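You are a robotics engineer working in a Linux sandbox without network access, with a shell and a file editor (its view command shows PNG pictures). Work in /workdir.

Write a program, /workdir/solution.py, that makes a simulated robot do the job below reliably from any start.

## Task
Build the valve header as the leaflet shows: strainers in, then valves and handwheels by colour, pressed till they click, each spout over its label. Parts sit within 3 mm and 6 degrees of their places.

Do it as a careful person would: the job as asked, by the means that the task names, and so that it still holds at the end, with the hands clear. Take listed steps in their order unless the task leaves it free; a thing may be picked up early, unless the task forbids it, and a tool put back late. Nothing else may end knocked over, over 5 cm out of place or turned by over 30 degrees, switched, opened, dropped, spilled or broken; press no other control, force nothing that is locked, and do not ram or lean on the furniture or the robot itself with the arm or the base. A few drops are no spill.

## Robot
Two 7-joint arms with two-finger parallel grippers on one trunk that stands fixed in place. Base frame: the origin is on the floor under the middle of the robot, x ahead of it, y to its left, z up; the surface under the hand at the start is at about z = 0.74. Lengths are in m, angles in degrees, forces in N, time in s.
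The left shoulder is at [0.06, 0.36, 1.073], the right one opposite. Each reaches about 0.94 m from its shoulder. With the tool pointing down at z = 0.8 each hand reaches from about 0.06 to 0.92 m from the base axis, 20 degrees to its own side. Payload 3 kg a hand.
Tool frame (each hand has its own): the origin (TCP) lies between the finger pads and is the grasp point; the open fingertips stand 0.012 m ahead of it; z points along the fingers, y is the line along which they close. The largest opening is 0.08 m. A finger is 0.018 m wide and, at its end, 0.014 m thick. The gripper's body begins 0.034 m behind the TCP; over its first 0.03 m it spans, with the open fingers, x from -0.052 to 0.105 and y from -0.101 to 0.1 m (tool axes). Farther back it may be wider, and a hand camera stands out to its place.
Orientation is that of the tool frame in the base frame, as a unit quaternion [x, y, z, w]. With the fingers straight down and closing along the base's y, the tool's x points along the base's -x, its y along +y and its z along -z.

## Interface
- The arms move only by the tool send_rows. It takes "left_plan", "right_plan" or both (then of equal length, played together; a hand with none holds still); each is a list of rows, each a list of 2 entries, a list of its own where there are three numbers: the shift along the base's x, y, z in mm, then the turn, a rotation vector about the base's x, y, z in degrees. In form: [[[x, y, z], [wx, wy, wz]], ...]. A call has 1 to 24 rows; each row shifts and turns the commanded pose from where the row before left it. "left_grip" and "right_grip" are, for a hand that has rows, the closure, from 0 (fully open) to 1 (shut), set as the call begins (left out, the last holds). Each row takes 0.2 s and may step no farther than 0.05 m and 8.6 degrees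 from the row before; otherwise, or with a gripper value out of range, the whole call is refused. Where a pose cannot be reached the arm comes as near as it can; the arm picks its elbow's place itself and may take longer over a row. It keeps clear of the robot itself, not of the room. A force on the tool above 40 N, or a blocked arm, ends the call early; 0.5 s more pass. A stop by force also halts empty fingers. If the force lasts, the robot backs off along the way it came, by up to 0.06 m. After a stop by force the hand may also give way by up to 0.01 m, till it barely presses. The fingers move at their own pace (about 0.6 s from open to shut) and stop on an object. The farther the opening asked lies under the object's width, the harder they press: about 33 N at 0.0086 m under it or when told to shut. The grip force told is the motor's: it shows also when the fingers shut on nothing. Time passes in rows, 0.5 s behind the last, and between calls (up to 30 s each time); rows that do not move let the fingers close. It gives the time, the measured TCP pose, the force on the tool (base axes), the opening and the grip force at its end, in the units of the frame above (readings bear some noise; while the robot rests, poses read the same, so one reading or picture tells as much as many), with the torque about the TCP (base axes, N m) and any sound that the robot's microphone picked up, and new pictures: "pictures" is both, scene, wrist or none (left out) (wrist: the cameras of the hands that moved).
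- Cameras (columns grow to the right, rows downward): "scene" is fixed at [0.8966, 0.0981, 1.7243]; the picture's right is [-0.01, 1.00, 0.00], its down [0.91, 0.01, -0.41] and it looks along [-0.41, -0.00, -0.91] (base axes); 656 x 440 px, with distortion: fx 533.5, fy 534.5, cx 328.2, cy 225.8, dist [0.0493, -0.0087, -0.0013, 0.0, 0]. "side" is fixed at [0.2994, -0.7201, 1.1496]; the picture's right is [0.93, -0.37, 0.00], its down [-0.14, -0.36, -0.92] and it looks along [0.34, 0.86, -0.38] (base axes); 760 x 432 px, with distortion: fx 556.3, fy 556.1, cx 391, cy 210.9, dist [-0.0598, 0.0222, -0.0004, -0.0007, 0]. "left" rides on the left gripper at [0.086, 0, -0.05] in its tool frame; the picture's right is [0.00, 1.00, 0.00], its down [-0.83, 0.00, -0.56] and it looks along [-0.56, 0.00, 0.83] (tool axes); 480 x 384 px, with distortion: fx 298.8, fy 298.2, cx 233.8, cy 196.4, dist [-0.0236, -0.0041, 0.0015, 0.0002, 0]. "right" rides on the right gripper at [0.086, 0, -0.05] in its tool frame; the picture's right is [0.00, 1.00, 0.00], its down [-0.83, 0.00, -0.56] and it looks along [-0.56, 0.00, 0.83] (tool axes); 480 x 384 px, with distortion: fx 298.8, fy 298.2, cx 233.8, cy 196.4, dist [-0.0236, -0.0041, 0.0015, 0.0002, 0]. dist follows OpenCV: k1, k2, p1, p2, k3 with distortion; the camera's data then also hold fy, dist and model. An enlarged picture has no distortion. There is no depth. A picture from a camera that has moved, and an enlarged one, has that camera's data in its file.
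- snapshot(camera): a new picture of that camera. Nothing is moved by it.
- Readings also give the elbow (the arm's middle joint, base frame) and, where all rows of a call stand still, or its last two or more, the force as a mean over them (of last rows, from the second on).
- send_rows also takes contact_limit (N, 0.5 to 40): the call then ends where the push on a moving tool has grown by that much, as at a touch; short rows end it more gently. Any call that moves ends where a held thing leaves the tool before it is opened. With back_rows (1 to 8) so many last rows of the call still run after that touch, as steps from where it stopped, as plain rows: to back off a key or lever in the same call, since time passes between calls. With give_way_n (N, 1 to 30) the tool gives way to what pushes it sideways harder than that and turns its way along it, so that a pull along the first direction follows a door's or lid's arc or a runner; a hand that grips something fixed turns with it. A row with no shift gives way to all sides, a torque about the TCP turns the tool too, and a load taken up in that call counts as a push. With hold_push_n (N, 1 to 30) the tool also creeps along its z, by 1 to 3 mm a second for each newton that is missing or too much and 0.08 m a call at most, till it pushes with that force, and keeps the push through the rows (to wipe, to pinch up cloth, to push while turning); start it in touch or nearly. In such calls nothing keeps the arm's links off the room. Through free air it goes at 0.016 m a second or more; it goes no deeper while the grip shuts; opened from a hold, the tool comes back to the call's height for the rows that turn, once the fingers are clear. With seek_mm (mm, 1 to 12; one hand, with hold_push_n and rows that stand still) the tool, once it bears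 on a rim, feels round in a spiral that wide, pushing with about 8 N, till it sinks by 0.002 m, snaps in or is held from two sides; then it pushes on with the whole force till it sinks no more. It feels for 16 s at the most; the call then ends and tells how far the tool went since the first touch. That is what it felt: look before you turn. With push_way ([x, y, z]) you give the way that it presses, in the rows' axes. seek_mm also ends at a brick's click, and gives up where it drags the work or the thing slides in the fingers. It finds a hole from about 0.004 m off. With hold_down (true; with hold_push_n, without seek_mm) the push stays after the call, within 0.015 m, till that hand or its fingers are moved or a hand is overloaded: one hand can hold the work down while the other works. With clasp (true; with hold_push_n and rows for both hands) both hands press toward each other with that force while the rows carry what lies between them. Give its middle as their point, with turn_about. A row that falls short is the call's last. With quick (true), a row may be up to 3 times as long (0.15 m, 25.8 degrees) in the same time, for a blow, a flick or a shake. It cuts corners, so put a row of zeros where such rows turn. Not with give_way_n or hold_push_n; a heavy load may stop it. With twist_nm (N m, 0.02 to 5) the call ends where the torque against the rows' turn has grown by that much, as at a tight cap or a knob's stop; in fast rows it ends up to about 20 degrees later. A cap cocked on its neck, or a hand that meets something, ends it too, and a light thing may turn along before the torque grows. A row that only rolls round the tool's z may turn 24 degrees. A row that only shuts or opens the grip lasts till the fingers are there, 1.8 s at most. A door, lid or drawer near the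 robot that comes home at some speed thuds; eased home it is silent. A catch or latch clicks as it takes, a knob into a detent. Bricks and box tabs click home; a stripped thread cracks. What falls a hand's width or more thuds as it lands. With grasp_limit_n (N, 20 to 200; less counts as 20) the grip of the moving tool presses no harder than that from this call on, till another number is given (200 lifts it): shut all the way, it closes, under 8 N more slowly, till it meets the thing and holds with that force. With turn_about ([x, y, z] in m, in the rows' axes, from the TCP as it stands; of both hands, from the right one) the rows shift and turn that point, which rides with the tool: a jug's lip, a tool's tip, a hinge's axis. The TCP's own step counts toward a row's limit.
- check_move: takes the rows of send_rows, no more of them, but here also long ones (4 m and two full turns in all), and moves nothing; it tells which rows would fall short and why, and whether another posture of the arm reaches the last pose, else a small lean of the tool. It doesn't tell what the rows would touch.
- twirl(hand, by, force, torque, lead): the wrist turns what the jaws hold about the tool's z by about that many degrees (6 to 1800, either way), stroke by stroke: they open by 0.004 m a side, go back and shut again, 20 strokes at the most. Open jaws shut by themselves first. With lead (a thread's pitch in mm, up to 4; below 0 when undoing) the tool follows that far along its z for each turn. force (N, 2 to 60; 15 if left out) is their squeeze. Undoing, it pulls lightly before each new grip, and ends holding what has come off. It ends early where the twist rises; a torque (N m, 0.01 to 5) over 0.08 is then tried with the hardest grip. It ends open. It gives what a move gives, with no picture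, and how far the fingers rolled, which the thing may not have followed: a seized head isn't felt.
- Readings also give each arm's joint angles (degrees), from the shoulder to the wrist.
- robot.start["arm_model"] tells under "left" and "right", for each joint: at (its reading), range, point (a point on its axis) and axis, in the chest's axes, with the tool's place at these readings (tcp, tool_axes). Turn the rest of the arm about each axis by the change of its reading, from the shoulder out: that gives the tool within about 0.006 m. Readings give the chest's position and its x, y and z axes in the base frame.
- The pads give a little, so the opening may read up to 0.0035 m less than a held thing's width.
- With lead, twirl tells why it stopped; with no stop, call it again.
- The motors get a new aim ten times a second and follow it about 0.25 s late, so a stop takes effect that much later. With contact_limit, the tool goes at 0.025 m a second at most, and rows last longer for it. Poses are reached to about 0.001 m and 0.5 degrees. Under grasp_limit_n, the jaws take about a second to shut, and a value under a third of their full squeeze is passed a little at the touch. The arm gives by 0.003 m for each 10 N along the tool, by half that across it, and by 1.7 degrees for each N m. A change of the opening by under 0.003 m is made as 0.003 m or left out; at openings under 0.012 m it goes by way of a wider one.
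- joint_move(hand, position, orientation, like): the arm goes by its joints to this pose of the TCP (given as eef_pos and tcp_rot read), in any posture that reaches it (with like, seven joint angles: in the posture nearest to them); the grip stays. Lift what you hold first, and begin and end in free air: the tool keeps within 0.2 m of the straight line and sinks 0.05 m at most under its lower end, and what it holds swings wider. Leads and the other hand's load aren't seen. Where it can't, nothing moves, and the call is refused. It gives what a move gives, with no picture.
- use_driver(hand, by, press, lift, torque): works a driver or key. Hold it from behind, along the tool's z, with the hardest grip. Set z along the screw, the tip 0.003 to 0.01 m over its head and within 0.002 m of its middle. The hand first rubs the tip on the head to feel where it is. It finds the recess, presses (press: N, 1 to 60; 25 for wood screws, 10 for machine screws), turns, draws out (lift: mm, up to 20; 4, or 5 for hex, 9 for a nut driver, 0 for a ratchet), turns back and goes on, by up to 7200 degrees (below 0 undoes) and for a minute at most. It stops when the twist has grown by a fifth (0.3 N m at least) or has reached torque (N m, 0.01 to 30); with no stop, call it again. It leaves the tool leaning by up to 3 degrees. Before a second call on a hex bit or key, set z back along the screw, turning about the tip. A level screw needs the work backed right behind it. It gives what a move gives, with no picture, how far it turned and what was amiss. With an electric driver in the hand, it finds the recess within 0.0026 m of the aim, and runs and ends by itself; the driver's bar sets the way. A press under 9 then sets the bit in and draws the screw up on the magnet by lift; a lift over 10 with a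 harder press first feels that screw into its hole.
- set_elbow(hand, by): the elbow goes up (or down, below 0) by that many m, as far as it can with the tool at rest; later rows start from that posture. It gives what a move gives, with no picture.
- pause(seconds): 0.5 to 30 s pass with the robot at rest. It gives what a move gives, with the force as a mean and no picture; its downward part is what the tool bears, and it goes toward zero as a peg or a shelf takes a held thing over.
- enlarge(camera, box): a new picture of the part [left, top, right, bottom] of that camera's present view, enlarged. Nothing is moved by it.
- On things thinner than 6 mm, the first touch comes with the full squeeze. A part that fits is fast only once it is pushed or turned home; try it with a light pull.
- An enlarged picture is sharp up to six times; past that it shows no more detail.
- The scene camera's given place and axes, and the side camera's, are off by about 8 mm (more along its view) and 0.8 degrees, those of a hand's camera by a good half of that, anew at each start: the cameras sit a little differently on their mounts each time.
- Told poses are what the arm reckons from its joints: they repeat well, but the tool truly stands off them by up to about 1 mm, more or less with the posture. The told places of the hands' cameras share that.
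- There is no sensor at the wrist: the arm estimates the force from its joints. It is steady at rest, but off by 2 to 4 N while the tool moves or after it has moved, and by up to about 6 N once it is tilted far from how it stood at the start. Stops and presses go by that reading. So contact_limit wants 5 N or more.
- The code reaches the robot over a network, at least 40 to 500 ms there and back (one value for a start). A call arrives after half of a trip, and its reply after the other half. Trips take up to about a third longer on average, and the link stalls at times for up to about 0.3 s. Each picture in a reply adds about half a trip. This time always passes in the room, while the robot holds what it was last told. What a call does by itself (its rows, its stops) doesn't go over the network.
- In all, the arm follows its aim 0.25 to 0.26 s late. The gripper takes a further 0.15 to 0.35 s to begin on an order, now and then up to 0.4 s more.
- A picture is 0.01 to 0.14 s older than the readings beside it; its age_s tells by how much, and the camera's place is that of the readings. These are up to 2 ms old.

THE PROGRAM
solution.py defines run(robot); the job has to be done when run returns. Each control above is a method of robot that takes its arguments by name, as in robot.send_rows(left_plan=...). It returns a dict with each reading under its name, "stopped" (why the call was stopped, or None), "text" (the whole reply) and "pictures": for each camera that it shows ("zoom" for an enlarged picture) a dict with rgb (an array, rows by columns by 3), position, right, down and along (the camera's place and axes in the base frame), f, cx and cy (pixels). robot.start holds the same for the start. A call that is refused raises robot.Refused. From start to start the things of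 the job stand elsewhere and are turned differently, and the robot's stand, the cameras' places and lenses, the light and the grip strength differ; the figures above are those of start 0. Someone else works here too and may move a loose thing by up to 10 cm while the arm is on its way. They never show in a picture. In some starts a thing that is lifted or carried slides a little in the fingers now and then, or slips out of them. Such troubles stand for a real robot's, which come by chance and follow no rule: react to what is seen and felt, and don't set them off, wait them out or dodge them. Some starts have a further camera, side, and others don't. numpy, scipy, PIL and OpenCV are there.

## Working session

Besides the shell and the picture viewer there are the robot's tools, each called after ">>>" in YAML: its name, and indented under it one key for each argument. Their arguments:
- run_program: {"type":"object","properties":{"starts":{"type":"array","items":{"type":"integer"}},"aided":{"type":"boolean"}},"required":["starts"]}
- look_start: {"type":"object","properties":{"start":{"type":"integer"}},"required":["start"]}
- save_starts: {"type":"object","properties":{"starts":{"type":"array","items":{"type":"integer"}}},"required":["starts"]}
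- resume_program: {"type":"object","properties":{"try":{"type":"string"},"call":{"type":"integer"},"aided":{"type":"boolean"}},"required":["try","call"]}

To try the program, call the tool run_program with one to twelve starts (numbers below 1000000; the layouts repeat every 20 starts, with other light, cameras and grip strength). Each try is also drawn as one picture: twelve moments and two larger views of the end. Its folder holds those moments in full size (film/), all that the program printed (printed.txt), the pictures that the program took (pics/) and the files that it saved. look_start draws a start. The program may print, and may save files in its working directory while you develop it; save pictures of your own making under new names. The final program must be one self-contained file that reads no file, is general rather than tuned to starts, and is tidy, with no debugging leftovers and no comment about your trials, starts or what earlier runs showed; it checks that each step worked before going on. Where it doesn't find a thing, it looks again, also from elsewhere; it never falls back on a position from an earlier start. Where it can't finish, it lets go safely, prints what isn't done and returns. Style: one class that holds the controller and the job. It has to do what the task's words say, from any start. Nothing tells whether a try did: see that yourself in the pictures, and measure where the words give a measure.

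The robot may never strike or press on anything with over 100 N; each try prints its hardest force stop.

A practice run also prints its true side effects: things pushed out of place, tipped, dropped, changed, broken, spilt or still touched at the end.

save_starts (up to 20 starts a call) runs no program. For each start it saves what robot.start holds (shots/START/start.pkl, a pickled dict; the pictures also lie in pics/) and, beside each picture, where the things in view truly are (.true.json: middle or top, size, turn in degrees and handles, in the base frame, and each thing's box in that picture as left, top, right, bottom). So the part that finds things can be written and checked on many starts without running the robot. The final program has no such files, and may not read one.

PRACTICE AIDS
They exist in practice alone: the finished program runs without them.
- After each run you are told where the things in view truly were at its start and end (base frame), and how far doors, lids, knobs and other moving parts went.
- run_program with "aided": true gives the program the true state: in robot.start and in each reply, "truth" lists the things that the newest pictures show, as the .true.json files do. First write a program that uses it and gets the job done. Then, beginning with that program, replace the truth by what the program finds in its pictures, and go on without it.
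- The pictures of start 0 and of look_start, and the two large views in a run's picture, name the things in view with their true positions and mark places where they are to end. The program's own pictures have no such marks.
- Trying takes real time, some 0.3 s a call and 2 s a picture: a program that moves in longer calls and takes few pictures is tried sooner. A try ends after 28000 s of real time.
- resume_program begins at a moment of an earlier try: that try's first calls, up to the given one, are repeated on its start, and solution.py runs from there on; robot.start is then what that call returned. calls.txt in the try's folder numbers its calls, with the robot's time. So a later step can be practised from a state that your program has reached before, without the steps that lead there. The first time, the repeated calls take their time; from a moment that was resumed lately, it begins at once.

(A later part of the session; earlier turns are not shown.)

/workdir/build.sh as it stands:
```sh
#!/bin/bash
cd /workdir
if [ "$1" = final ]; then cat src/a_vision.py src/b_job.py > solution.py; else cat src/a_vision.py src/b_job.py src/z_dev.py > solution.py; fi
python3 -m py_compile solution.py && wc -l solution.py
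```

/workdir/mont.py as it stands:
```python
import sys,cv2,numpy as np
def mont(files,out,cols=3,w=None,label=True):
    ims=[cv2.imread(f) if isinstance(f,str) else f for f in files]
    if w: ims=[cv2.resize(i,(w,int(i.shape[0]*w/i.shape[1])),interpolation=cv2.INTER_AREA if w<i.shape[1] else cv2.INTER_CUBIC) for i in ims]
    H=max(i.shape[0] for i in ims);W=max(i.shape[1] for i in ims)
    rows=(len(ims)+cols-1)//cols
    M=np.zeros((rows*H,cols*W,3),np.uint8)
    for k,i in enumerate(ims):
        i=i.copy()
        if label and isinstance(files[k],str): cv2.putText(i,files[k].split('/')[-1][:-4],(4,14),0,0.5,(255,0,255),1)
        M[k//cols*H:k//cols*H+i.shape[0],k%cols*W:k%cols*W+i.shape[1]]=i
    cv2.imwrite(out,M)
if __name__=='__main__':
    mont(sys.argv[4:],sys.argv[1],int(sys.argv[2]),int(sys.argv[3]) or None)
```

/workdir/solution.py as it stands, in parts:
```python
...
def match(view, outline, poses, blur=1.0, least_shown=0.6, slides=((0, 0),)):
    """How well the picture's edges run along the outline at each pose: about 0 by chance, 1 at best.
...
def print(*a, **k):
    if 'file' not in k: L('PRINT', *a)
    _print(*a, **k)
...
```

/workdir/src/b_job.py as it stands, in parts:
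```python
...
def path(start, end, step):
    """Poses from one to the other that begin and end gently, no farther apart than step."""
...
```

>>> run_program:
  starts: [120,121,122,123]

```text
start 120: the program ran to its end; ended at 879 s after 565 calls; force stops 0; side effects: none; picture: runs/045_start120/film.png
truly, at the start (base frame, m): copper header middle [0.608, 0.078, 0.778], turned -93.0 degrees; mesh strainer middle [0.681, -0.156, 0.764], turned -90.0 degrees; mesh strainer middle [0.681, -0.202, 0.764], turned -90.0 degrees; mesh strainer middle [0.681, -0.248, 0.764], turned -90.0 degrees; mesh strainer middle [0.681, -0.294, 0.764], turned -90.0 degrees; red push-fit valve middle [0.662, 0.335, 0.781], turned -90.0 degrees; red handwheel middle [0.623, -0.18, 0.753], turned -90.0 degrees; blue push-fit valve middle [0.572, 0.435, 0.781], turned -90.0 degrees; blue handwheel middle [0.557, -0.27, 0.753], turned -90.0 degrees; yellow push-fit valve middle [0.662, 0.435, 0.781], turned -90.0 degrees; yellow handwheel middle [0.623, -0.27, 0.753], turned -90.0 degrees; green push-fit valve middle [0.572, 0.335, 0.781], turned -90.0 degrees; green handwheel middle [0.557, -0.18, 0.753], turned -90.0 degrees; handwheel tray middle [0.615, -0.225, 0.747], turned -90.0 degrees; valve tray middle [0.615, 0.385, 0.747], turned -90.0 degrees; header leaflet middle [0.839, 0.095, 0.873], turned -91.0 degrees
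truly, at the end (base frame, m): copper header middle [0.608, 0.078, 0.778], turned -93.0 degrees; mesh strainer middle [0.623, -0.043, 0.809], turned -93.0 degrees; mesh strainer middle [0.627, 0.036, 0.809], turned -93.0 degrees; mesh strainer middle [0.631, 0.117, 0.809], turned -94.0 degrees; mesh strainer middle [0.634, 0.196, 0.809], turned -107.0 degrees; red push-fit valve middle [0.626, 0.197, 0.825], turned -93.0 degrees; red handwheel middle [0.634, 0.197, 0.858], turned -92.0 degrees; blue push-fit valve middle [0.622, 0.117, 0.825], turned -93.0 degrees; blue handwheel middle [0.63, 0.117, 0.858], turned -93.0 degrees; yellow push-fit valve middle [0.618, 0.037, 0.825], turned -93.0 degrees; yellow handwheel middle [0.626, 0.037, 0.858], turned -94.0 degrees; green push-fit valve middle [0.614, -0.042, 0.825], turned -93.0 degrees; green handwheel middle [0.622, -0.043, 0.858], turned -94.0 degrees; valve tray middle [0.615, 0.385, 0.747], turned -90.0 degrees
The header is built.
calls 565 time 879 cpu 26

start 121: the program ran to its end; ended at 846 s after 573 calls; force stops 0; side effects: none; picture: runs/045_start121/film.png
truly, at the start (base frame, m): copper header middle [0.617, 0.092, 0.778], turned -93.0 degrees; mesh strainer middle [0.681, -0.156, 0.764], turned -90.0 degrees; mesh strainer middle [0.681, -0.202, 0.764], turned -90.0 degrees; mesh strainer middle [0.681, -0.248, 0.764], turned -90.0 degrees; mesh strainer middle [0.681, -0.294, 0.764], turned -90.0 degrees; red push-fit valve middle [0.662, 0.335, 0.781], turned -90.0 degrees; red handwheel middle [0.623, -0.18, 0.753], turned -90.0 degrees; blue push-fit valve middle [0.572, 0.435, 0.781], turned -90.0 degrees; blue handwheel middle [0.557, -0.27, 0.753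], turned -90.0 degrees; yellow push-fit valve middle [0.662, 0.435, 0.781], turned -90.0 degrees; yellow handwheel middle [0.623, -0.27, 0.753], turned -90.0 degrees; green push-fit valve middle [0.572, 0.335, 0.781], turned -90.0 degrees; green handwheel middle [0.557, -0.18, 0.753], turned -90.0 degrees; handwheel tray middle [0.615, -0.225, 0.747], turned -90.0 degrees; header leaflet middle [0.83, 0.048, 0.873], turned -92.0 degrees; valve tray middle [0.615, 0.385, 0.747], turned -90.0 degrees
truly, at the end (base frame, m): copper header middle [0.617, 0.092, 0.778], turned -93.0 degrees; mesh strainer middle [0.63, -0.029, 0.809], turned -94.0 degrees; mesh strainer middle [0.635, 0.051, 0.809], turned -93.0 degrees; mesh strainer middle [0.64, 0.13, 0.809], turned -92.0 degrees; mesh strainer middle [0.644, 0.211, 0.809], turned -94.0 degrees; red push-fit valve middle [0.636, 0.211, 0.825], turned -93.0 degrees; red handwheel middle [0.644, 0.21, 0.858], turned -94.0 degrees; blue push-fit valve middle [0.631, 0.131, 0.825], turned -93.0 degrees; blue handwheel middle [0.639, 0.13, 0.858], turned -93.0 degrees; yellow push-fit valve middle [0.627, 0.051, 0.825], turned -93.0 degrees; yellow handwheel middle [0.635, 0.051, 0.858], turned -92.0 degrees; green push-fit valve middle [0.622, -0.029, 0.825], turned -93.0 degrees; green handwheel middle [0.63, -0.029, 0.858], turned -91.0 degrees; valve tray middle [0.615, 0.385, 0.747], turned -90.0 degrees
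The header is built.
calls 573 time 846 cpu 26

start 122: the program ran to its end; ended at 1023 s after 582 calls; force stops 0; side effects: none; picture: runs/045_start122/film.png
truly, at the start (base frame, m): copper header middle [0.617, 0.133, 0.778], turned -85.0 degrees; mesh strainer middle [0.681, -0.106, 0.764], turned -90.0 degrees; mesh strainer middle [0.681, -0.152, 0.764], turned -90.0 degrees; mesh strainer middle [0.681, -0.198, 0.764], turned -90.0 degrees; mesh strainer middle [0.681, -0.244, 0.764], turned -90.0 degrees; red push-fit valve middle [0.662, 0.385, 0.781], turned -90.0 degrees; red handwheel middle [0.623, -0.13, 0.753], turned -90.0 degrees; blue push-fit valve middle [0.572, 0.485, 0.781], turned -90.0 degrees; blue handwheel middle [0.557, -0.22, 0.753], turned -90.0 degrees; yellow push-fit valve middle [0.662, 0.485, 0.781], turned -90.0 degrees; yellow handwheel middle [0.623, -0.22, 0.753], turned -90.0 degrees; green push-fit valve middle [0.572, 0.385, 0.781], turned -90.0 degrees; green handwheel middle [0.557, -0.13, 0.753], turned -90.0 degrees; handwheel tray middle [0.615, -0.175, 0.747], turned -90.0 degrees; header leaflet middle [0.836, 0.12, 0.873], turned -92.0 degrees; valve tray middle [0.615, 0.435, 0.747], turned -90.0 degrees
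truly, at the end (base frame, m): copper header middle [0.617, 0.133, 0.778], turned -85.0 degrees; mesh strainer middle [0.648, 0.015, 0.809], turned -85.0 degrees; mesh strainer middle [0.641, 0.094, 0.809], turned -82.0 degrees; mesh strainer middle [0.635, 0.174, 0.809], turned -84.0 degrees; mesh strainer middle [0.627, 0.254, 0.809], turned -84.0 degrees; red push-fit valve middle [0.619, 0.253, 0.825], turned -85.0 degrees; red handwheel middle [0.627, 0.254, 0.858], turned -84.0 degrees; blue push-fit valve middle [0.626, 0.174, 0.825], turned -85.0 degrees; blue handwheel middle [0.634, 0.174, 0.858], turned -86.0 degrees; yellow push-fit valve middle [0.633, 0.094, 0.825], turned -85.0 degrees; yellow handwheel middle [0.641, 0.095, 0.858], turned -83.0 degrees; green push-fit valve middle [0.64, 0.014, 0.825], turned -85.0 degrees; green handwheel middle [0.648, 0.015, 0.858], turned -86.0 degrees; valve tray middle [0.615, 0.434, 0.747], turned -90.0 degrees
The header is built.
calls 582 time 1023 cpu 26

start 123: the program ran to its end; ended at 932 s after 568 calls; force stops 0; side effects: none; picture: runs/045_start123/film.png
truly, at the start (base frame, m): copper header middle [0.612, 0.08, 0.778], turned -75.0 degrees; mesh strainer middle [0.681, -0.156, 0.764], turned -90.0 degrees; mesh strainer middle [0.681, -0.202, 0.764], turned -90.0 degrees; mesh strainer middle [0.681, -0.248, 0.764], turned -90.0 degrees; mesh strainer middle [0.681, -0.294, 0.764], turned -90.0 degrees; red push-fit valve middle [0.662, 0.335, 0.781], turned -90.0 degrees; red handwheel middle [0.623, -0.18, 0.753], turned -90.0 degrees; blue push-fit valve middle [0.572, 0.435, 0.781], turned -90.0 degrees; blue handwheel middle [0.557, -0.27, 0.753],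 turned -90.0 degrees; yellow push-fit valve middle [0.662, 0.435, 0.781], turned -90.0 degrees; yellow handwheel middle [0.623, -0.27, 0.753], turned -90.0 degrees; green push-fit valve middle [0.572, 0.335, 0.781], turned -90.0 degrees; green handwheel middle [0.557, -0.18, 0.753], turned -90.0 degrees; valve tray middle [0.615, 0.385, 0.747], turned -90.0 degrees; handwheel tray middle [0.615, -0.225, 0.747], turned -90.0 degrees; header leaflet middle [0.83, 0.089, 0.873], turned -91.0 degrees
truly, at the end (base frame, m): copper header middle [0.612, 0.08, 0.778], turned -75.0 degrees; mesh strainer middle [0.662, -0.031, 0.809], turned -75.0 degrees; mesh strainer middle [0.642, 0.047, 0.809], turned -75.0 degrees; mesh strainer middle [0.622, 0.124, 0.809], turned -75.0 degrees; mesh strainer middle [0.601, 0.201, 0.809], turned -78.0 degrees; red push-fit valve middle [0.593, 0.199, 0.825], turned -75.0 degrees; red handwheel middle [0.601, 0.201, 0.858], turned -76.0 degrees; blue push-fit valve middle [0.614, 0.122, 0.825], turned -75.0 degrees; blue handwheel middle [0.621, 0.124, 0.858], turned -75.0 degrees; yellow push-fit valve middle [0.634, 0.044, 0.825], turned -75.0 degrees; yellow handwheel middle [0.642, 0.046, 0.858], turned -75.0 degrees; green push-fit valve middle [0.655, -0.033, 0.825], turned -75.0 degrees; green handwheel middle [0.663, -0.031, 0.858], turned -75.0 degrees; valve tray middle [0.615, 0.385, 0.747], turned -90.0 degrees
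The header is built.
calls 568 time 932 cpu 26
```

```bash
cd /workdir && python3 - <<'EOF'
import glob,re,collections
for f in sorted(glob.glob('runs/045_*/log.txt')):
    prev={}; out=[]
    for l in open(f):
        m=re.match(r'\[\d+ p-?\d+\]       ([lr]) (\d+) .* w (\S+) sq (\S+)',l)
        if m:
            h,n,w,sq=m[1],int(m[2]),float(m[3]),float(m[4])
            if n==1 and prev.get(h,0)-w>5 and w>5: out.append(f'{w:.0f}:{sq:.0f}')
            prev[h]=w
    print(f.split('/')[1],' '.join(out))
EOF
./build.sh final; awk 'length>120' solution.py | wc -l; grep -n "dev layer\|_LOG\|pickle\|open(" solution.py; cp solution.py tmp/final_v3.py
```

```text
045_start120 16:40 16:40 16:40 16:40 16:40 36:40 36:40 36:40 36:40 38:40 38:40 38:40 38:40
045_start121 16:30 16:30 16:30 16:30 16:30 36:30 36:30 36:30 36:30 38:30 38:31 38:30 38:30
045_start122 16:30 16:31 16:30 16:30 16:30 16:30 36:30 36:30 36:30 36:30 38:30 38:30 38:30 38:30
045_start123 16:33 16:33 16:33 16:33 16:33 36:34 36:33 36:33 36:33 38:33 38:33 38:33 38:33
1574 solution.py
0
```

>>> run_program:
  starts: [124,125,126,127,128,129,130,131,132,133,134,135]

```text
start 124: the program ran to its end; ended at 1370 s after 801 calls; force stops 0; side effects: none; picture: runs/046_start124/film.png
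truly, at the start (base frame, m): copper header middle [0.709, -0.011, 0.778], turned -94.0 degrees; mesh strainer middle [0.781, -0.256, 0.764], turned -90.0 degrees; mesh strainer middle [0.781, -0.302, 0.764], turned -90.0 degrees; mesh strainer middle [0.781, -0.348, 0.764], turned -90.0 degrees; mesh strainer middle [0.781, -0.394, 0.764], turned -90.0 degrees; red push-fit valve middle [0.762, 0.235, 0.781], turned -90.0 degrees; red handwheel middle [0.723, -0.28, 0.753], turned -90.0 degrees; blue push-fit valve middle [0.672, 0.335, 0.781], turned -90.0 degrees; blue handwheel middle [0.657, -0.37, 0.753], turned -90.0 degrees; yellow push-fit valve middle [0.762, 0.335, 0.781], turned -90.0 degrees; yellow handwheel middle [0.723, -0.37, 0.753], turned -90.0 degrees; green push-fit valve middle [0.672, 0.235, 0.781], turned -90.0 degrees; green handwheel middle [0.657, -0.28, 0.753], turned -90.0 degrees; valve tray middle [0.715, 0.285, 0.747], turned -90.0 degrees; handwheel tray middle [0.715, -0.325, 0.747], turned -90.0 degrees; header leaflet middle [0.93, -0.005, 0.873], turned -89.0 degrees
truly, at the end (base frame, m): copper header middle [0.709, -0.011, 0.778], turned -94.0 degrees; mesh strainer middle [0.721, -0.132, 0.809], turned -94.0 degrees; mesh strainer middle [0.726, -0.053, 0.809], turned -94.0 degrees; mesh strainer middle [0.732, 0.027, 0.809], turned -92.0 degrees; mesh strainer middle [0.738, 0.107, 0.809], turned -93.0 degrees; red push-fit valve middle [0.729, 0.108, 0.825], turned -94.0 degrees; red handwheel middle [0.737, 0.107, 0.858], turned -94.0 degrees; blue push-fit valve middle [0.724, 0.028, 0.825], turned -94.0 degrees; blue handwheel middle [0.732, 0.027, 0.858], turned -94.0 degrees; yellow push-fit valve middle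 [0.718, -0.052, 0.825], turned -94.0 degrees; yellow handwheel middle [0.726, -0.053, 0.858], turned -93.0 degrees; green push-fit valve middle [0.712, -0.132, 0.825], turned -94.0 degrees; green handwheel middle [0.72, -0.132, 0.858], turned -92.0 degrees
valve 1: the valve slipped out of the right hand
valve 1: the valve slipped out of the right hand
The header is built.

start 125: the program ran to its end; ended at 1266 s after 699 calls; force stops 0; side effects: none; picture: runs/046_start125/film.png
truly, at the start (base frame, m): copper header middle [0.668, 0.022, 0.778], turned -91.0 degrees; mesh strainer middle [0.731, -0.206, 0.764], turned -90.0 degrees; mesh strainer middle [0.731, -0.252, 0.764], turned -90.0 degrees; mesh strainer middle [0.731, -0.298, 0.764], turned -90.0 degrees; mesh strainer middle [0.731, -0.344, 0.764], turned -90.0 degrees; red push-fit valve middle [0.712, 0.285, 0.781], turned -90.0 degrees; red handwheel middle [0.673, -0.23, 0.753], turned -90.0 degrees; blue push-fit valve middle [0.622, 0.385, 0.781], turned -90.0 degrees; blue handwheel middle [0.607, -0.32, 0.753], turned -90.0 degrees; yellow push-fit valve middle [0.712, 0.385, 0.781], turned -90.0 degrees; yellow handwheel middle [0.673, -0.32, 0.753], turned -90.0 degrees; green push-fit valve middle [0.622, 0.285, 0.781], turned -90.0 degrees; green handwheel middle [0.607, -0.23, 0.753], turned -90.0 degrees; valve tray middle [0.665, 0.335, 0.747], turned -90.0 degrees; handwheel tray middle [0.665, -0.275, 0.747], turned -90.0 degrees; header leaflet middle [0.888, 0.007, 0.873], turned -91.0 degrees
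truly, at the end (base frame, m): copper header middle [0.668, 0.022, 0.778], turned -91.0 degrees; mesh strainer middle [0.686, -0.098, 0.809], turned -94.0 degrees; mesh strainer middle [0.688, -0.018, 0.809], turned -91.0 degrees; mesh strainer middle [0.689, 0.061, 0.809], turned -91.0 degrees; mesh strainer middle [0.691, 0.141, 0.809], turned -92.0 degrees; red push-fit valve middle [0.683, 0.142, 0.825], turned -91.0 degrees; red handwheel middle [0.691, 0.142, 0.858], turned -91.0 degrees; blue push-fit valve middle [0.681, 0.062, 0.825], turned -91.0 degrees; blue handwheel middle [0.689, 0.062, 0.858], turned -91.0 degrees; yellow push-fit valve middle [0.68, -0.018, 0.825], turned -91.0 degrees; yellow handwheel middle [0.688, -0.018, 0.858], turned -91.0 degrees; green push-fit valve middle [0.678, -0.098, 0.825], turned -91.0 degrees; green handwheel middle [0.686, -0.098, 0.858], turned -90.0 degrees; valve tray middle [0.665, 0.335, 0.747], turned -90.0 degrees
valve 1: the valve slipped out of the left hand
wheel 1: the wheel did not go home
wheel 1: the wheel did not go home
The header is built.

start 126: the program ran to its end; ended at 1069 s after 586 calls; force stops 0; side effects: none; picture: runs/046_start126/film.png
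truly, at the start (base frame, m): copper header middle [0.614, 0.136, 0.778], turned -92.0 degrees; mesh strainer middle [0.681, -0.106, 0.764], turned -90.0 degrees; mesh strainer middle [0.681, -0.152, 0.764], turned -90.0 degrees; mesh strainer middle [0.681, -0.198, 0.764], turned -90.0 degrees; mesh strainer middle [0.681, -0.244, 0.764], turned -90.0 degrees; red push-fit valve middle [0.662, 0.385, 0.781], turned -90.0 degrees; red handwheel middle [0.623, -0.13, 0.753], turned -90.0 degrees; blue push-fit valve middle [0.572, 0.485, 0.781], turned -90.0 degrees; blue handwheel middle [0.557, -0.22, 0.753], turned -90.0 degrees; yellow push-fit valve middle [0.662, 0.485, 0.781], turned -90.0 degrees; yellow handwheel middle [0.623, -0.22, 0.753], turned -90.0 degrees; green push-fit valve middle [0.572, 0.385, 0.781], turned -90.0 degrees; green handwheel middle [0.557, -0.13, 0.753], turned -90.0 degrees; handwheel tray middle [0.615, -0.175, 0.747], turned -90.0 degrees; header leaflet middle [0.843, 0.162, 0.873], turned -91.0 degrees; valve tray middle [0.615, 0.435, 0.747], turned -90.0 degrees
truly, at the end (base frame, m): copper header middle [0.614, 0.136, 0.778], turned -92.0 degrees; mesh strainer middle [0.63, 0.016, 0.809], turned -92.0 degrees; mesh strainer middle [0.633, 0.096, 0.809], turned -92.0 degrees; mesh strainer middle [0.635, 0.176, 0.809], turned -91.0 degrees; mesh strainer middle [0.638, 0.256, 0.809], turned -104.0 degrees; red push-fit valve middle [0.63, 0.256, 0.825], turned -92.0 degrees; red handwheel middle [0.638, 0.256, 0.858], turned -91.0 degrees; blue push-fit valve middle [0.627, 0.176, 0.825], turned -92.0 degrees; blue handwheel middle [0.635, 0.176, 0.858], turned -92.0 degrees; yellow push-fit valve middle [0.625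, 0.096, 0.825], turned -92.0 degrees; yellow handwheel middle [0.633, 0.096, 0.858], turned -90.0 degrees; green push-fit valve middle [0.622, 0.016, 0.825], turned -92.0 degrees; green handwheel middle [0.63, 0.016, 0.858], turned -91.0 degrees; valve tray middle [0.615, 0.435, 0.747], turned -90.0 degrees
The header is built.

start 127: the program ran to its end; ended at 1017 s after 584 calls; force stops 0; side effects: none; picture: runs/046_start127/film.png
truly, at the start (base frame, m): copper header middle [0.658, 0.025, 0.778], turned -90.0 degrees; mesh strainer middle [0.731, -0.206, 0.764], turned -90.0 degrees; mesh strainer middle [0.731, -0.252, 0.764], turned -90.0 degrees; mesh strainer middle [0.731, -0.298, 0.764], turned -90.0 degrees; mesh strainer middle [0.731, -0.344, 0.764], turned -90.0 degrees; red push-fit valve middle [0.712, 0.285, 0.781], turned -90.0 degrees; red handwheel middle [0.673, -0.23, 0.753], turned -90.0 degrees; blue push-fit valve middle [0.622, 0.385, 0.781], turned -90.0 degrees; blue handwheel middle [0.607, -0.32, 0.753], turned -90.0 degrees; yellow push-fit valve middle [0.712, 0.385, 0.781], turned -90.0 degrees; yellow handwheel middle [0.673, -0.32, 0.753], turned -90.0 degrees; green push-fit valve middle [0.622, 0.285, 0.781], turned -90.0 degrees; green handwheel middle [0.607, -0.23, 0.753], turned -90.0 degrees; handwheel tray middle [0.665, -0.275, 0.747], turned -90.0 degrees; valve tray middle [0.665, 0.335, 0.747], turned -90.0 degrees; header leaflet middle [0.883, 0.005, 0.873], turned -91.0 degrees
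truly, at the end (base frame, m): copper header middle [0.658, 0.025, 0.778], turned -90.0 degrees; mesh strainer middle [0.677, -0.095, 0.809], turned -87.0 degrees; mesh strainer middle [0.678, -0.015, 0.809], turned -90.0 degrees; mesh strainer middle [0.678, 0.065, 0.809], turned -90.0 degrees; mesh strainer middle [0.678, 0.144, 0.809], turned -90.0 degrees; red push-fit valve middle [0.671, 0.145, 0.825], turned -90.0 degrees; red handwheel middle [0.679, 0.145, 0.858], turned -91.0 degrees; blue push-fit valve middle [0.67, 0.065, 0.825], turned -90.0 degrees; blue handwheel middle [0.678, 0.065, 0.858], turned -92.0 degrees; yellow push-fit valve middle [0.67, -0.015, 0.825], turned -90.0 degrees; yellow handwheel middle [0.678, -0.015, 0.858], turned -90.0 degrees; green push-fit valve middle [0.67, -0.095, 0.825], turned -90.0 degrees; green handwheel middle [0.678, -0.095, 0.858], turned -89.0 degrees; valve tray middle [0.665, 0.335, 0.747], turned -90.0 degrees
The header is built.

start 128: the program ran to its end; ended at 1012 s after 591 calls; force stops 0; side effects: none; picture: runs/046_start128/film.png
truly, at the start (base frame, m): copper header middle [0.659, 0.026, 0.778], turned -95.0 degrees; mesh strainer middle [0.721, -0.198, 0.764], turned -84.0 degrees; mesh strainer middle [0.725, -0.244, 0.764], turned -84.0 degrees; mesh strainer middle [0.73, -0.289, 0.764], turned -84.0 degrees; mesh strainer middle [0.735, -0.335, 0.764], turned -84.0 degrees; red push-fit valve middle [0.712, 0.285, 0.781], turned -90.0 degrees; red handwheel middle [0.666, -0.227, 0.753], turned -84.0 degrees; blue push-fit valve middle [0.622, 0.385, 0.781], turned -90.0 degrees; blue handwheel middle [0.609, -0.324, 0.753], turned -84.0 degrees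; yellow push-fit valve middle [0.712, 0.385, 0.781], turned -90.0 degrees; yellow handwheel middle [0.675, -0.317, 0.753], turned -84.0 degrees; green push-fit valve middle [0.622, 0.285, 0.781], turned -90.0 degrees; green handwheel middle [0.6, -0.234, 0.753], turned -84.0 degrees; handwheel tray middle [0.662, -0.273, 0.747], turned -84.0 degrees; valve tray middle [0.665, 0.335, 0.747], turned -90.0 degrees
truly, at the end (base frame, m): copper header middle [0.659, 0.026, 0.778], turned -95.0 degrees; mesh strainer middle [0.669, -0.095, 0.809], turned -88.0 degrees; mesh strainer middle [0.677, -0.016, 0.809], turned -88.0 degrees; mesh strainer middle [0.682, 0.064, 0.809], turned -84.0 degrees; mesh strainer middle [0.69, 0.144, 0.809], turned -87.0 degrees; red push-fit valve middle [0.682, 0.144, 0.825], turned -95.0 degrees; red handwheel middle [0.689, 0.144, 0.858], turned -94.0 degrees; blue push-fit valve middle [0.675, 0.065, 0.825], turned -95.0 degrees; blue handwheel middle [0.683, 0.064, 0.858], turned -94.0 degrees; yellow push-fit valve middle [0.668, -0.015, 0.825], turned -95.0 degrees; yellow handwheel middle [0.676, -0.016, 0.858], turned -93.0 degrees; green push-fit valve middle [0.661, -0.095, 0.825], turned -95.0 degrees; green handwheel middle [0.669, -0.096, 0.858], turned -95.0 degrees; valve tray middle [0.665, 0.335, 0.747], turned -90.0 degrees
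The header is built.

start 129: the program ran to its end; ended at 869 s after 554 calls; force stops 0; side effects: none; picture: runs/046_start129/film.png
truly, at the start (base frame, m): copper header middle [0.621, -0.01, 0.778], turned -85.0 degrees; mesh strainer middle [0.681, -0.256, 0.764], turned -90.0 degrees; mesh strainer middle [0.681, -0.302, 0.764], turned -90.0 degrees; mesh strainer middle [0.681, -0.348, 0.764], turned -90.0 degrees; mesh strainer middle [0.681, -0.394, 0.764], turned -90.0 degrees; red push-fit valve middle [0.662, 0.235, 0.781], turned -90.0 degrees; red handwheel middle [0.623, -0.28, 0.753], turned -90.0 degrees; blue push-fit valve middle [0.572, 0.335, 0.781], turned -90.0 degrees; blue handwheel middle [0.557, -0.37, 0.753], turned -90.0 degrees; yellow push-fit valve middle [0.662, 0.335, 0.781], turned -90.0 degrees; yellow handwheel middle [0.623, -0.37, 0.753], turned -90.0 degrees; green push-fit valve middle [0.572, 0.235, 0.781], turned -90.0 degrees; green handwheel middle [0.557, -0.28, 0.753], turned -90.0 degrees; valve tray middle [0.615, 0.285, 0.747], turned -90.0 degrees; handwheel tray middle [0.615, -0.325, 0.747], turned -90.0 degrees; header leaflet middle [0.824, -0.052, 0.873], turned -90.0 degrees
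truly, at the end (base frame, m): copper header middle [0.621, -0.01, 0.778], turned -85.0 degrees; mesh strainer middle [0.652, -0.127, 0.809], turned -85.0 degrees; mesh strainer middle [0.645, -0.048, 0.809], turned -85.0 degrees; mesh strainer middle [0.638, 0.031, 0.809], turned -85.0 degrees; mesh strainer middle [0.631, 0.112, 0.809], turned -85.0 degrees; red push-fit valve middle [0.623, 0.111, 0.825], turned -85.0 degrees; red handwheel middle [0.631, 0.111, 0.858], turned -86.0 degrees; blue push-fit valve middle [0.63, 0.031, 0.825], turned -85.0 degrees; blue handwheel middle [0.638, 0.032, 0.858], turned -85.0 degrees; yellow push-fit valve middle [0.637, -0.049, 0.825], turned -85.0 degrees; yellow handwheel middle [0.645, -0.048, 0.858], turned -86.0 degrees; green push-fit valve middle [0.644, -0.128, 0.825], turned -85.0 degrees; green handwheel middle [0.652, -0.128, 0.858], turned -85.0 degrees; handwheel tray middle [0.615, -0.325, 0.747], turned -90.0 degrees; valve tray middle [0.615, 0.285, 0.747], turned -90.0 degrees
The header is built.

start 130: the program ran to its end; ended at 1017 s after 586 calls; force stops 0; side effects: none; picture: runs/046_start130/film.png
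truly, at the start (base frame, m): copper header middle [0.672, 0.03, 0.778], turned -95.0 degrees; mesh strainer middle [0.731, -0.206, 0.764], turned -90.0 degrees; mesh strainer middle [0.731, -0.252, 0.764], turned -90.0 degrees; mesh strainer middle [0.731, -0.298, 0.764], turned -90.0 degrees; mesh strainer middle [0.731, -0.344, 0.764], turned -90.0 degrees; red push-fit valve middle [0.712, 0.285, 0.781], turned -90.0 degrees; red handwheel middle [0.673, -0.23, 0.753], turned -90.0 degrees; blue push-fit valve middle [0.622, 0.385, 0.781], turned -90.0 degrees; blue handwheel middle [0.607, -0.32, 0.753], turned -90.0 degrees; yellow push-fit valve middle [0.712, 0.385, 0.781], turned -90.0 degrees; yellow handwheel middle [0.673, -0.32, 0.753], turned -90.0 degrees; green push-fit valve middle [0.622, 0.285, 0.781], turned -90.0 degrees; green handwheel middle [0.607, -0.23, 0.753], turned -90.0 degrees; handwheel tray middle [0.665, -0.275, 0.747], turned -90.0 degrees; valve tray middle [0.665, 0.335, 0.747], turned -90.0 degrees; header leaflet middle [0.882, 0.005, 0.873], turned -89.0 degrees
truly, at the end (base frame, m): copper header middle [0.672, 0.03, 0.778], turned -95.0 degrees; mesh strainer middle [0.682, -0.091, 0.809], turned -94.0 degrees; mesh strainer middle [0.688, -0.011, 0.809], turned -95.0 degrees; mesh strainer middle [0.695, 0.068, 0.809], turned -94.0 degrees; mesh strainer middle [0.702, 0.148, 0.809], turned -97.0 degrees; red push-fit valve middle [0.694, 0.149, 0.825], turned -95.0 degrees; red handwheel middle [0.702, 0.148, 0.858], turned -95.0 degrees; blue push-fit valve middle [0.687, 0.069, 0.825], turned -95.0 degrees; blue handwheel middle [0.695, 0.068, 0.858], turned -95.0 degrees; yellow push-fit valve middle [0.68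, -0.011, 0.825], turned -95.0 degrees; yellow handwheel middle [0.688, -0.012, 0.858], turned -96.0 degrees; green push-fit valve middle [0.673, -0.091, 0.825], turned -95.0 degrees; green handwheel middle [0.681, -0.091, 0.858], turned -96.0 degrees; valve tray middle [0.665, 0.335, 0.747], turned -90.0 degrees
The header is built.

start 131: the program ran to its end; ended at 1028 s after 628 calls; force stops 0; side effects: none; picture: runs/046_start131/film.png
truly, at the start (base frame, m): copper header middle [0.663, 0.168, 0.778], turned -83.0 degrees; mesh strainer middle [0.734, -0.062, 0.764], turned -93.0 degrees; mesh strainer middle [0.731, -0.108, 0.764], turned -93.0 degrees; mesh strainer middle [0.729, -0.154, 0.764], turned -93.0 degrees; mesh strainer middle [0.727, -0.2, 0.764], turned -93.0 degrees; red push-fit valve middle [0.712, 0.435, 0.781], turned -90.0 degrees; red handwheel middle [0.675, -0.083, 0.753], turned -93.0 degrees; blue push-fit valve middle [0.622, 0.535, 0.781], turned -90.0 degrees; blue handwheel middle [0.604, -0.17, 0.753], turned -93.0 degrees; yellow push-fit valve middle [0.712, 0.535, 0.781], turned -90.0 degrees; yellow handwheel middle [0.67, -0.173, 0.753], turned -93.0 degrees; green push-fit valve middle [0.622, 0.435, 0.781], turned -90.0 degrees; green handwheel middle [0.609, -0.08, 0.753], turned -93.0 degrees; handwheel tray middle [0.664, -0.128, 0.747], turned -93.0 degrees; valve tray middle [0.665, 0.485, 0.747], turned -90.0 degrees
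truly, at the end (base frame, m): copper header middle [0.663, 0.168, 0.778], turned -83.0 degrees; mesh strainer middle [0.697, 0.052, 0.809], turned -76.0 degrees; mesh strainer middle [0.687, 0.131, 0.809], turned -91.0 degrees; mesh strainer middle [0.677, 0.211, 0.809], turned -88.0 degrees; mesh strainer middle [0.668, 0.29, 0.809], turned -89.0 degrees; red push-fit valve middle [0.66, 0.289, 0.825], turned -83.0 degrees; red handwheel middle [0.668, 0.29, 0.858], turned -83.0 degrees; blue push-fit valve middle [0.67, 0.21, 0.825], turned -83.0 degrees; blue handwheel middle [0.677, 0.211, 0.858], turned -83.0 degrees; yellow push-fit valve middle [0.679, 0.13, 0.825], turned -83.0 degrees; yellow handwheel middle [0.687, 0.131, 0.858], turned -82.0 degrees; green push-fit valve middle [0.689, 0.051, 0.825], turned -83.0 degrees; green handwheel middle [0.697, 0.052, 0.858], turned -84.0 degrees; valve tray middle [0.666, 0.483, 0.747], turned -90.0 degrees
The header is built.

start 132: the program ran to its end; ended at 906 s after 574 calls; force stops 0; side effects: none; picture: runs/046_start132/film.png
truly, at the start (base frame, m): copper header middle [0.608, 0.076, 0.778], turned -94.0 degrees; mesh strainer middle [0.681, -0.156, 0.764], turned -90.0 degrees; mesh strainer middle [0.681, -0.202, 0.764], turned -90.0 degrees; mesh strainer middle [0.681, -0.248, 0.764], turned -90.0 degrees; mesh strainer middle [0.681, -0.294, 0.764], turned -90.0 degrees; red push-fit valve middle [0.662, 0.335, 0.781], turned -90.0 degrees; red handwheel middle [0.623, -0.18, 0.753], turned -90.0 degrees; blue push-fit valve middle [0.572, 0.435, 0.781], turned -90.0 degrees; blue handwheel middle [0.557, -0.27, 0.753], turned -90.0 degrees; yellow push-fit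 valve middle [0.662, 0.435, 0.781], turned -90.0 degrees; yellow handwheel middle [0.623, -0.27, 0.753], turned -90.0 degrees; green push-fit valve middle [0.572, 0.335, 0.781], turned -90.0 degrees; green handwheel middle [0.557, -0.18, 0.753], turned -90.0 degrees; valve tray middle [0.615, 0.385, 0.747], turned -90.0 degrees; handwheel tray middle [0.615, -0.225, 0.747], turned -90.0 degrees; header leaflet middle [0.838, 0.094, 0.873], turned -88.0 degrees
truly, at the end (base frame, m): copper header middle [0.608, 0.076, 0.778], turned -94.0 degrees; mesh strainer middle [0.62, -0.045, 0.809], turned -97.0 degrees; mesh strainer middle [0.625, 0.034, 0.809], turned -94.0 degrees; mesh strainer middle [0.631, 0.114, 0.809], turned -94.0 degrees; mesh strainer middle [0.636, 0.194, 0.809], turned -95.0 degrees; red push-fit valve middle [0.628, 0.195, 0.825], turned -94.0 degrees; red handwheel middle [0.636, 0.194, 0.858], turned -93.0 degrees; blue push-fit valve middle [0.623, 0.115, 0.825], turned -94.0 degrees; blue handwheel middle [0.631, 0.114, 0.858], turned -95.0 degrees; yellow push-fit valve middle [0.618, 0.035, 0.825], turned -94.0 degrees; yellow handwheel middle [0.626, 0.035, 0.858], turned -94.0 degrees; green push-fit valve middle [0.612, -0.045, 0.825], turned -94.0 degrees; green handwheel middle [0.62, -0.045, 0.858], turned -95.0 degrees; valve tray middle [0.615, 0.385, 0.747], turned -90.0 degrees
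The header is built.

start 133: the program ran to its end; ended at 1300 s after 684 calls; force stops 0; side effects: none; picture: runs/046_start133/film.png
truly, at the start (base frame, m): copper header middle [0.705, -0.01, 0.778], turned -92.0 degrees; mesh strainer middle [0.781, -0.256, 0.764], turned -90.0 degrees; mesh strainer middle [0.781, -0.302, 0.764], turned -90.0 degrees; mesh strainer middle [0.781, -0.348, 0.764], turned -90.0 degrees; mesh strainer middle [0.781, -0.394, 0.764], turned -90.0 degrees; red push-fit valve middle [0.762, 0.235, 0.781], turned -90.0 degrees; red handwheel middle [0.723, -0.28, 0.753], turned -90.0 degrees; blue push-fit valve middle [0.672, 0.335, 0.781], turned -90.0 degrees; blue handwheel middle [0.657, -0.37, 0.753], turned -90.0 degrees; yellow push-fit valve middle [0.762, 0.335, 0.781], turned -90.0 degrees; yellow handwheel middle [0.723, -0.37, 0.753], turned -90.0 degrees; green push-fit valve middle [0.672, 0.235, 0.781], turned -90.0 degrees; green handwheel middle [0.657, -0.28, 0.753], turned -90.0 degrees; handwheel tray middle [0.715, -0.325, 0.747], turned -90.0 degrees; valve tray middle [0.715, 0.285, 0.747], turned -90.0 degrees
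truly, at the end (base frame, m): copper header middle [0.705, -0.01, 0.778], turned -92.0 degrees; mesh strainer middle [0.721, -0.13, 0.809], turned -82.0 degrees; mesh strainer middle [0.724, -0.051, 0.809], turned -92.0 degrees; mesh strainer middle [0.727, 0.03, 0.809], turned -72.0 degrees; mesh strainer middle [0.729, 0.109, 0.809], turned -64.0 degrees; red push-fit valve middle [0.721, 0.109, 0.825], turned -92.0 degrees; red handwheel middle [0.729, 0.109, 0.858], turned -91.0 degrees; blue push-fit valve middle [0.718, 0.029, 0.825], turned -92.0 degrees; blue handwheel middle [0.726, 0.029, 0.858], turned -92.0 degrees; yellow push-fit valve middle [0.716, -0.051, 0.825], turned -92.0 degrees; yellow handwheel middle [0.724, -0.051, 0.858], turned -91.0 degrees; green push-fit valve middle [0.713, -0.13, 0.825], turned -92.0 degrees; green handwheel middle [0.721, -0.131, 0.858], turned -92.0 degrees
wheel 4: the wheel slipped out of the right hand
The header is built.

start 134: the program ran to its end; ended at 1033 s after 587 calls; force stops 0; side effects: none; picture: runs/046_start134/film.png
truly, at the start (base frame, m): copper header middle [0.617, 0.08, 0.778], turned -102.0 degrees; mesh strainer middle [0.686, -0.16, 0.764], turned -95.0 degrees; mesh strainer middle [0.682, -0.206, 0.764], turned -95.0 degrees; mesh strainer middle [0.678, -0.252, 0.764], turned -95.0 degrees; mesh strainer middle [0.675, -0.298, 0.764], turned -95.0 degrees; red push-fit valve middle [0.662, 0.335, 0.781], turned -90.0 degrees; red handwheel middle [0.626, -0.179, 0.753], turned -95.0 degrees; blue push-fit valve middle [0.572, 0.435, 0.781], turned -90.0 degrees; blue handwheel middle [0.553, -0.263, 0.753], turned -95.0 degrees; yellow push-fit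 valve middle [0.662, 0.435, 0.781], turned -90.0 degrees; yellow handwheel middle [0.619, -0.269, 0.753], turned -95.0 degrees; green push-fit valve middle [0.572, 0.335, 0.781], turned -90.0 degrees; green handwheel middle [0.561, -0.174, 0.753], turned -95.0 degrees; handwheel tray middle [0.615, -0.223, 0.747], turned -95.0 degrees; valve tray middle [0.615, 0.385, 0.747], turned -90.0 degrees; header leaflet middle [0.832, 0.088, 0.873], turned -90.0 degrees
truly, at the end (base frame, m): copper header middle [0.617, 0.08, 0.778], turned -102.0 degrees; mesh strainer middle [0.611, -0.042, 0.809], turned -107.0 degrees; mesh strainer middle [0.628, 0.036, 0.809], turned -107.0 degrees; mesh strainer middle [0.646, 0.115, 0.809], turned -107.0 degrees; mesh strainer middle [0.663, 0.192, 0.809], turned -123.0 degrees; red push-fit valve middle [0.655, 0.194, 0.825], turned -102.0 degrees; red handwheel middle [0.663, 0.192, 0.858], turned -105.0 degrees; blue push-fit valve middle [0.638, 0.116, 0.825], turned -103.0 degrees; blue handwheel middle [0.646, 0.114, 0.858], turned -104.0 degrees; yellow push-fit valve middle [0.62, 0.038, 0.825], turned -102.0 degrees; yellow handwheel middle [0.628, 0.036, 0.858], turned -103.0 degrees; green push-fit valve middle [0.603, -0.04, 0.825], turned -102.0 degrees; green handwheel middle [0.611, -0.042, 0.858], turned -101.0 degrees; valve tray middle [0.615, 0.385, 0.747], turned -90.0 degrees
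strainer 4: the strainer slipped out of the left hand
The header is built.

start 135: the program ran to its end; ended at 1246 s after 694 calls; force stops 0; side effects: none; picture: runs/046_start135/film.png
truly, at the start (base frame, m): copper header middle [0.707, 0.172, 0.778], turned -101.0 degrees; mesh strainer middle [0.781, -0.056, 0.764], turned -90.0 degrees; mesh strainer middle [0.781, -0.102, 0.764], turned -90.0 degrees; mesh strainer middle [0.781, -0.148, 0.764], turned -90.0 degrees; mesh strainer middle [0.781, -0.194, 0.764], turned -90.0 degrees; red push-fit valve middle [0.762, 0.435, 0.781], turned -90.0 degrees; red handwheel middle [0.723, -0.08, 0.753], turned -90.0 degrees; blue push-fit valve middle [0.672, 0.535, 0.781], turned -90.0 degrees; blue handwheel middle [0.657, -0.17, 0.753], turned -90.0 degrees; yellow push-fit valve middle [0.762, 0.535, 0.781], turned -90.0 degrees; yellow handwheel middle [0.723, -0.17, 0.753], turned -90.0 degrees; green push-fit valve middle [0.672, 0.435, 0.781], turned -90.0 degrees; green handwheel middle [0.657, -0.08, 0.753], turned -90.0 degrees; handwheel tray middle [0.715, -0.125, 0.747], turned -90.0 degrees; valve tray middle [0.715, 0.485, 0.747], turned -90.0 degrees; header leaflet middle [0.944, 0.156, 0.873], turned -91.0 degrees
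truly, at the end (base frame, m): copper header middle [0.707, 0.172, 0.778], turned -101.0 degrees; mesh strainer middle [0.703, 0.051, 0.809], turned -101.0 degrees; mesh strainer middle [0.719, 0.129, 0.809], turned -102.0 degrees; mesh strainer middle [0.734, 0.208, 0.809], turned -102.0 degrees; mesh strainer middle [0.749, 0.286, 0.809], turned -102.0 degrees; red push-fit valve middle [0.742, 0.287, 0.825], turned -101.0 degrees; red handwheel middle [0.75, 0.286, 0.858], turned -102.0 degrees; blue push-fit valve middle [0.726, 0.209, 0.825], turned -101.0 degrees; blue handwheel middle [0.734, 0.207, 0.858], turned -99.0 degrees; yellow push-fit valve middle [0.711, 0.13, 0.825], turned -101.0 degrees; yellow handwheel middle [0.719, 0.129, 0.858], turned -100.0 degrees; green push-fit valve middle [0.695, 0.052, 0.825], turned -101.0 degrees; green handwheel middle [0.703, 0.05, 0.858], turned -101.0 degrees; valve tray middle [0.715, 0.485, 0.747], turned -90.0 degrees
The header is built.
```

View /workdir/runs/046_start125/film.png

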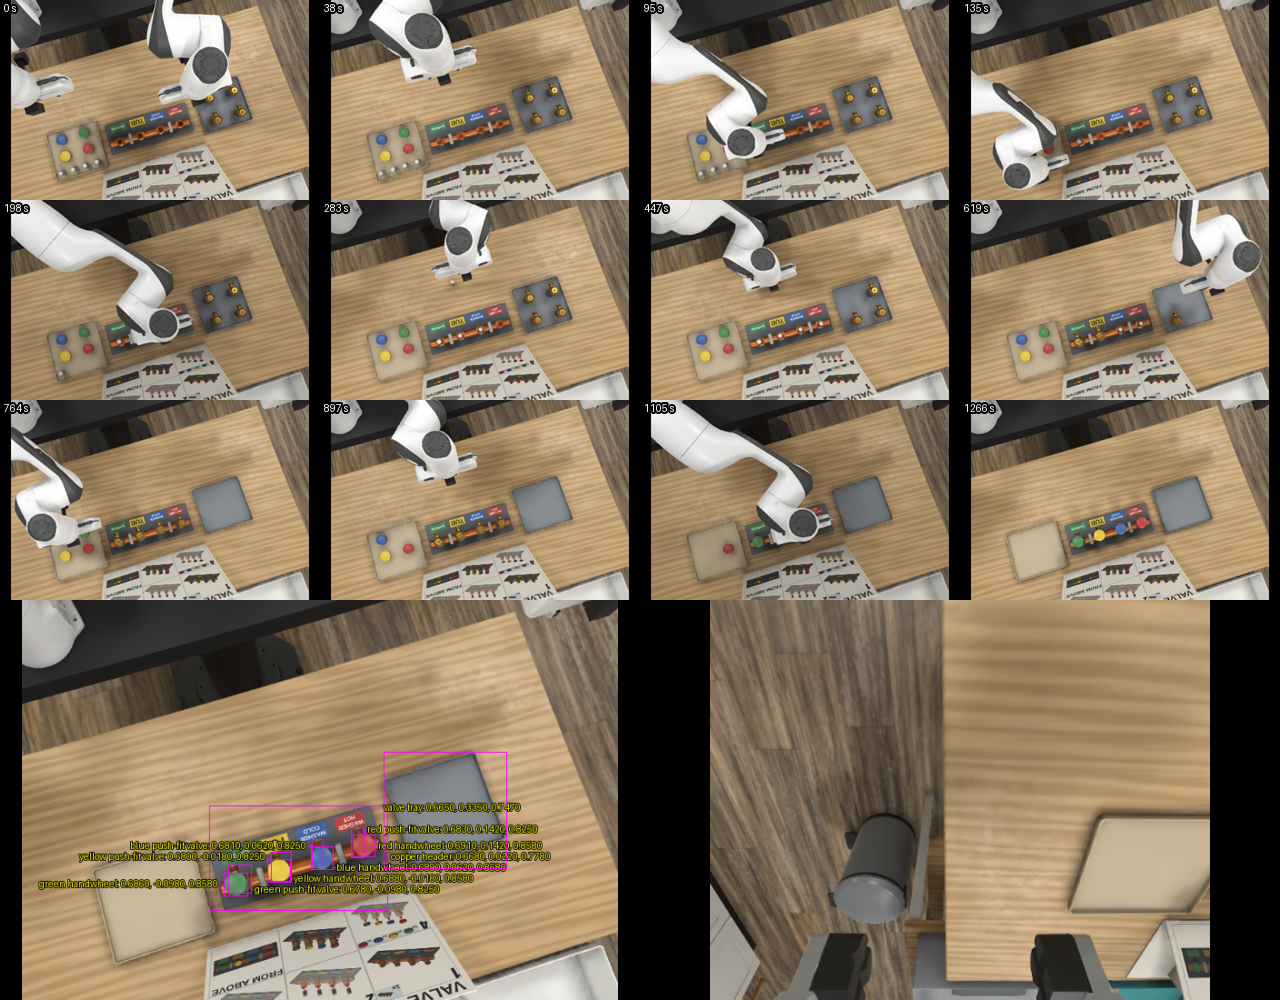

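```bash
cd /workdir && awk '{printf "%s%s ", $1 ":", substr($4,1,2)}' runs/046_start125/calls.txt | sed 's/ [0-9]*:se/./g' | fold -w 200 | tail -8; ls runs/046_start125/pics/*.png | wc -l; ls runs/046_start125/pics/*.png | tail -3
```

```text
4:en. 66:sn 67:en.. 70:sn 71:en... 75:sn..... 81:sn 82:en. 84:sn 85:en............ 98:sn 99:en. 101:sn... 105:sn..... 111:sn 112:en. 114:sn 115:en............ 128:sn 129:en.. 132:sn... 136:sn..... 142
:sn 143:en......... 153:sn 154:en... 158:sn..... 164:sn 165:en. 167:sn 168:en............ 181:sn 182:en. 184:sn 185:en. 187:sn.. 190:sn....... 198:sn 199:en 200:en 201:en 202:en 203:en 204:en. 206:sn.
. 209:sn...... 216:sn 217:en......... 227:sn.. 230:sn...... 237:sn 238:en. 240:sn 241:en........................... 269:sn 270:en... 274:sn.. 277:sn....... 285:sn 286:en. 288:sn 289:en................
............. 319:sn 320:en.. 323:sn.. 326:sn...... 333:sn 334:en. 336:sn 337:en............................ 366:sn 367:en. 369:sn.. 372:sn...... 379:sn 380:en. 382:sn 383:en..........................
.. 412:sn 413:en.. 416:sn. 418:sn... 422:sn 423:en 424:en 425:en. 427:sn... 431:sn..... 437:sn 438:en. 440:sn 441:en........... 453:sn 454:en. 456:sn 457:en............ 470:sn 471:en....... 479:sn 480
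:en... 484:sn..... 490:sn 491:en. 493:sn 494:en............... 510:sn 511:en.............. 526:sn 527:en. 529:sn... 533:sn..... 539:sn 540:en. 542:sn 543:en................ 560:sn 561:en..............
 576:sn 577:en. 579:sn... 583:sn..... 589:sn 590:en. 592:sn 593:en................. 611:sn 612:en.............. 627:sn 628:en. 630:sn... 634:sn..... 640:sn 641:en.......... 652:sn... 656:sn..... 662:s
n 663:en. 665:sn 666:en............... 682:sn 683:en............. 697:sn 698:en. 174
runs/046_start125/pics/742_zoom.png
runs/046_start125/pics/756_left.png
runs/046_start125/pics/757_zoom.png
```

```bash
cd /workdir && python3 - <<'EOF'
import sys; sys.argv=['x']
import glob,os,cv2
from mont import mont
calls=[l.split() for l in open('runs/046_start125/calls.txt')]
pc=[int(c[0]) for c in calls if c[-1] in('snapshot','enlarge')]
F=sorted((f for f in glob.glob('runs/046_start125/pics/*.png') if not os.path.basename(f).startswith('000')),key=lambda f:int(os.path.basename(f).split('_')[0]))
print(len(pc),len(F))
ims=[]
for c in (440,441,456,457,493,494):
    im=cv2.imread(F[pc.index(c)]); cv2.putText(im,f'call {c}',(4,18),0,0.6,(255,0,255),2); ims.append(im); print(c,F[pc.index(c)])
mont([ims[0],ims[2],ims[4],ims[1],ims[3],ims[5]],'tmp/a.jpg',3,None)
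EOF
```

```text
170 170
440 runs/046_start125/pics/491_right.png
441 runs/046_start125/pics/492_zoom.png
456 runs/046_start125/pics/507_right.png
457 runs/046_start125/pics/508_zoom.png
493 runs/046_start125/pics/546_right.png
494 runs/046_start125/pics/547_zoom.png
```

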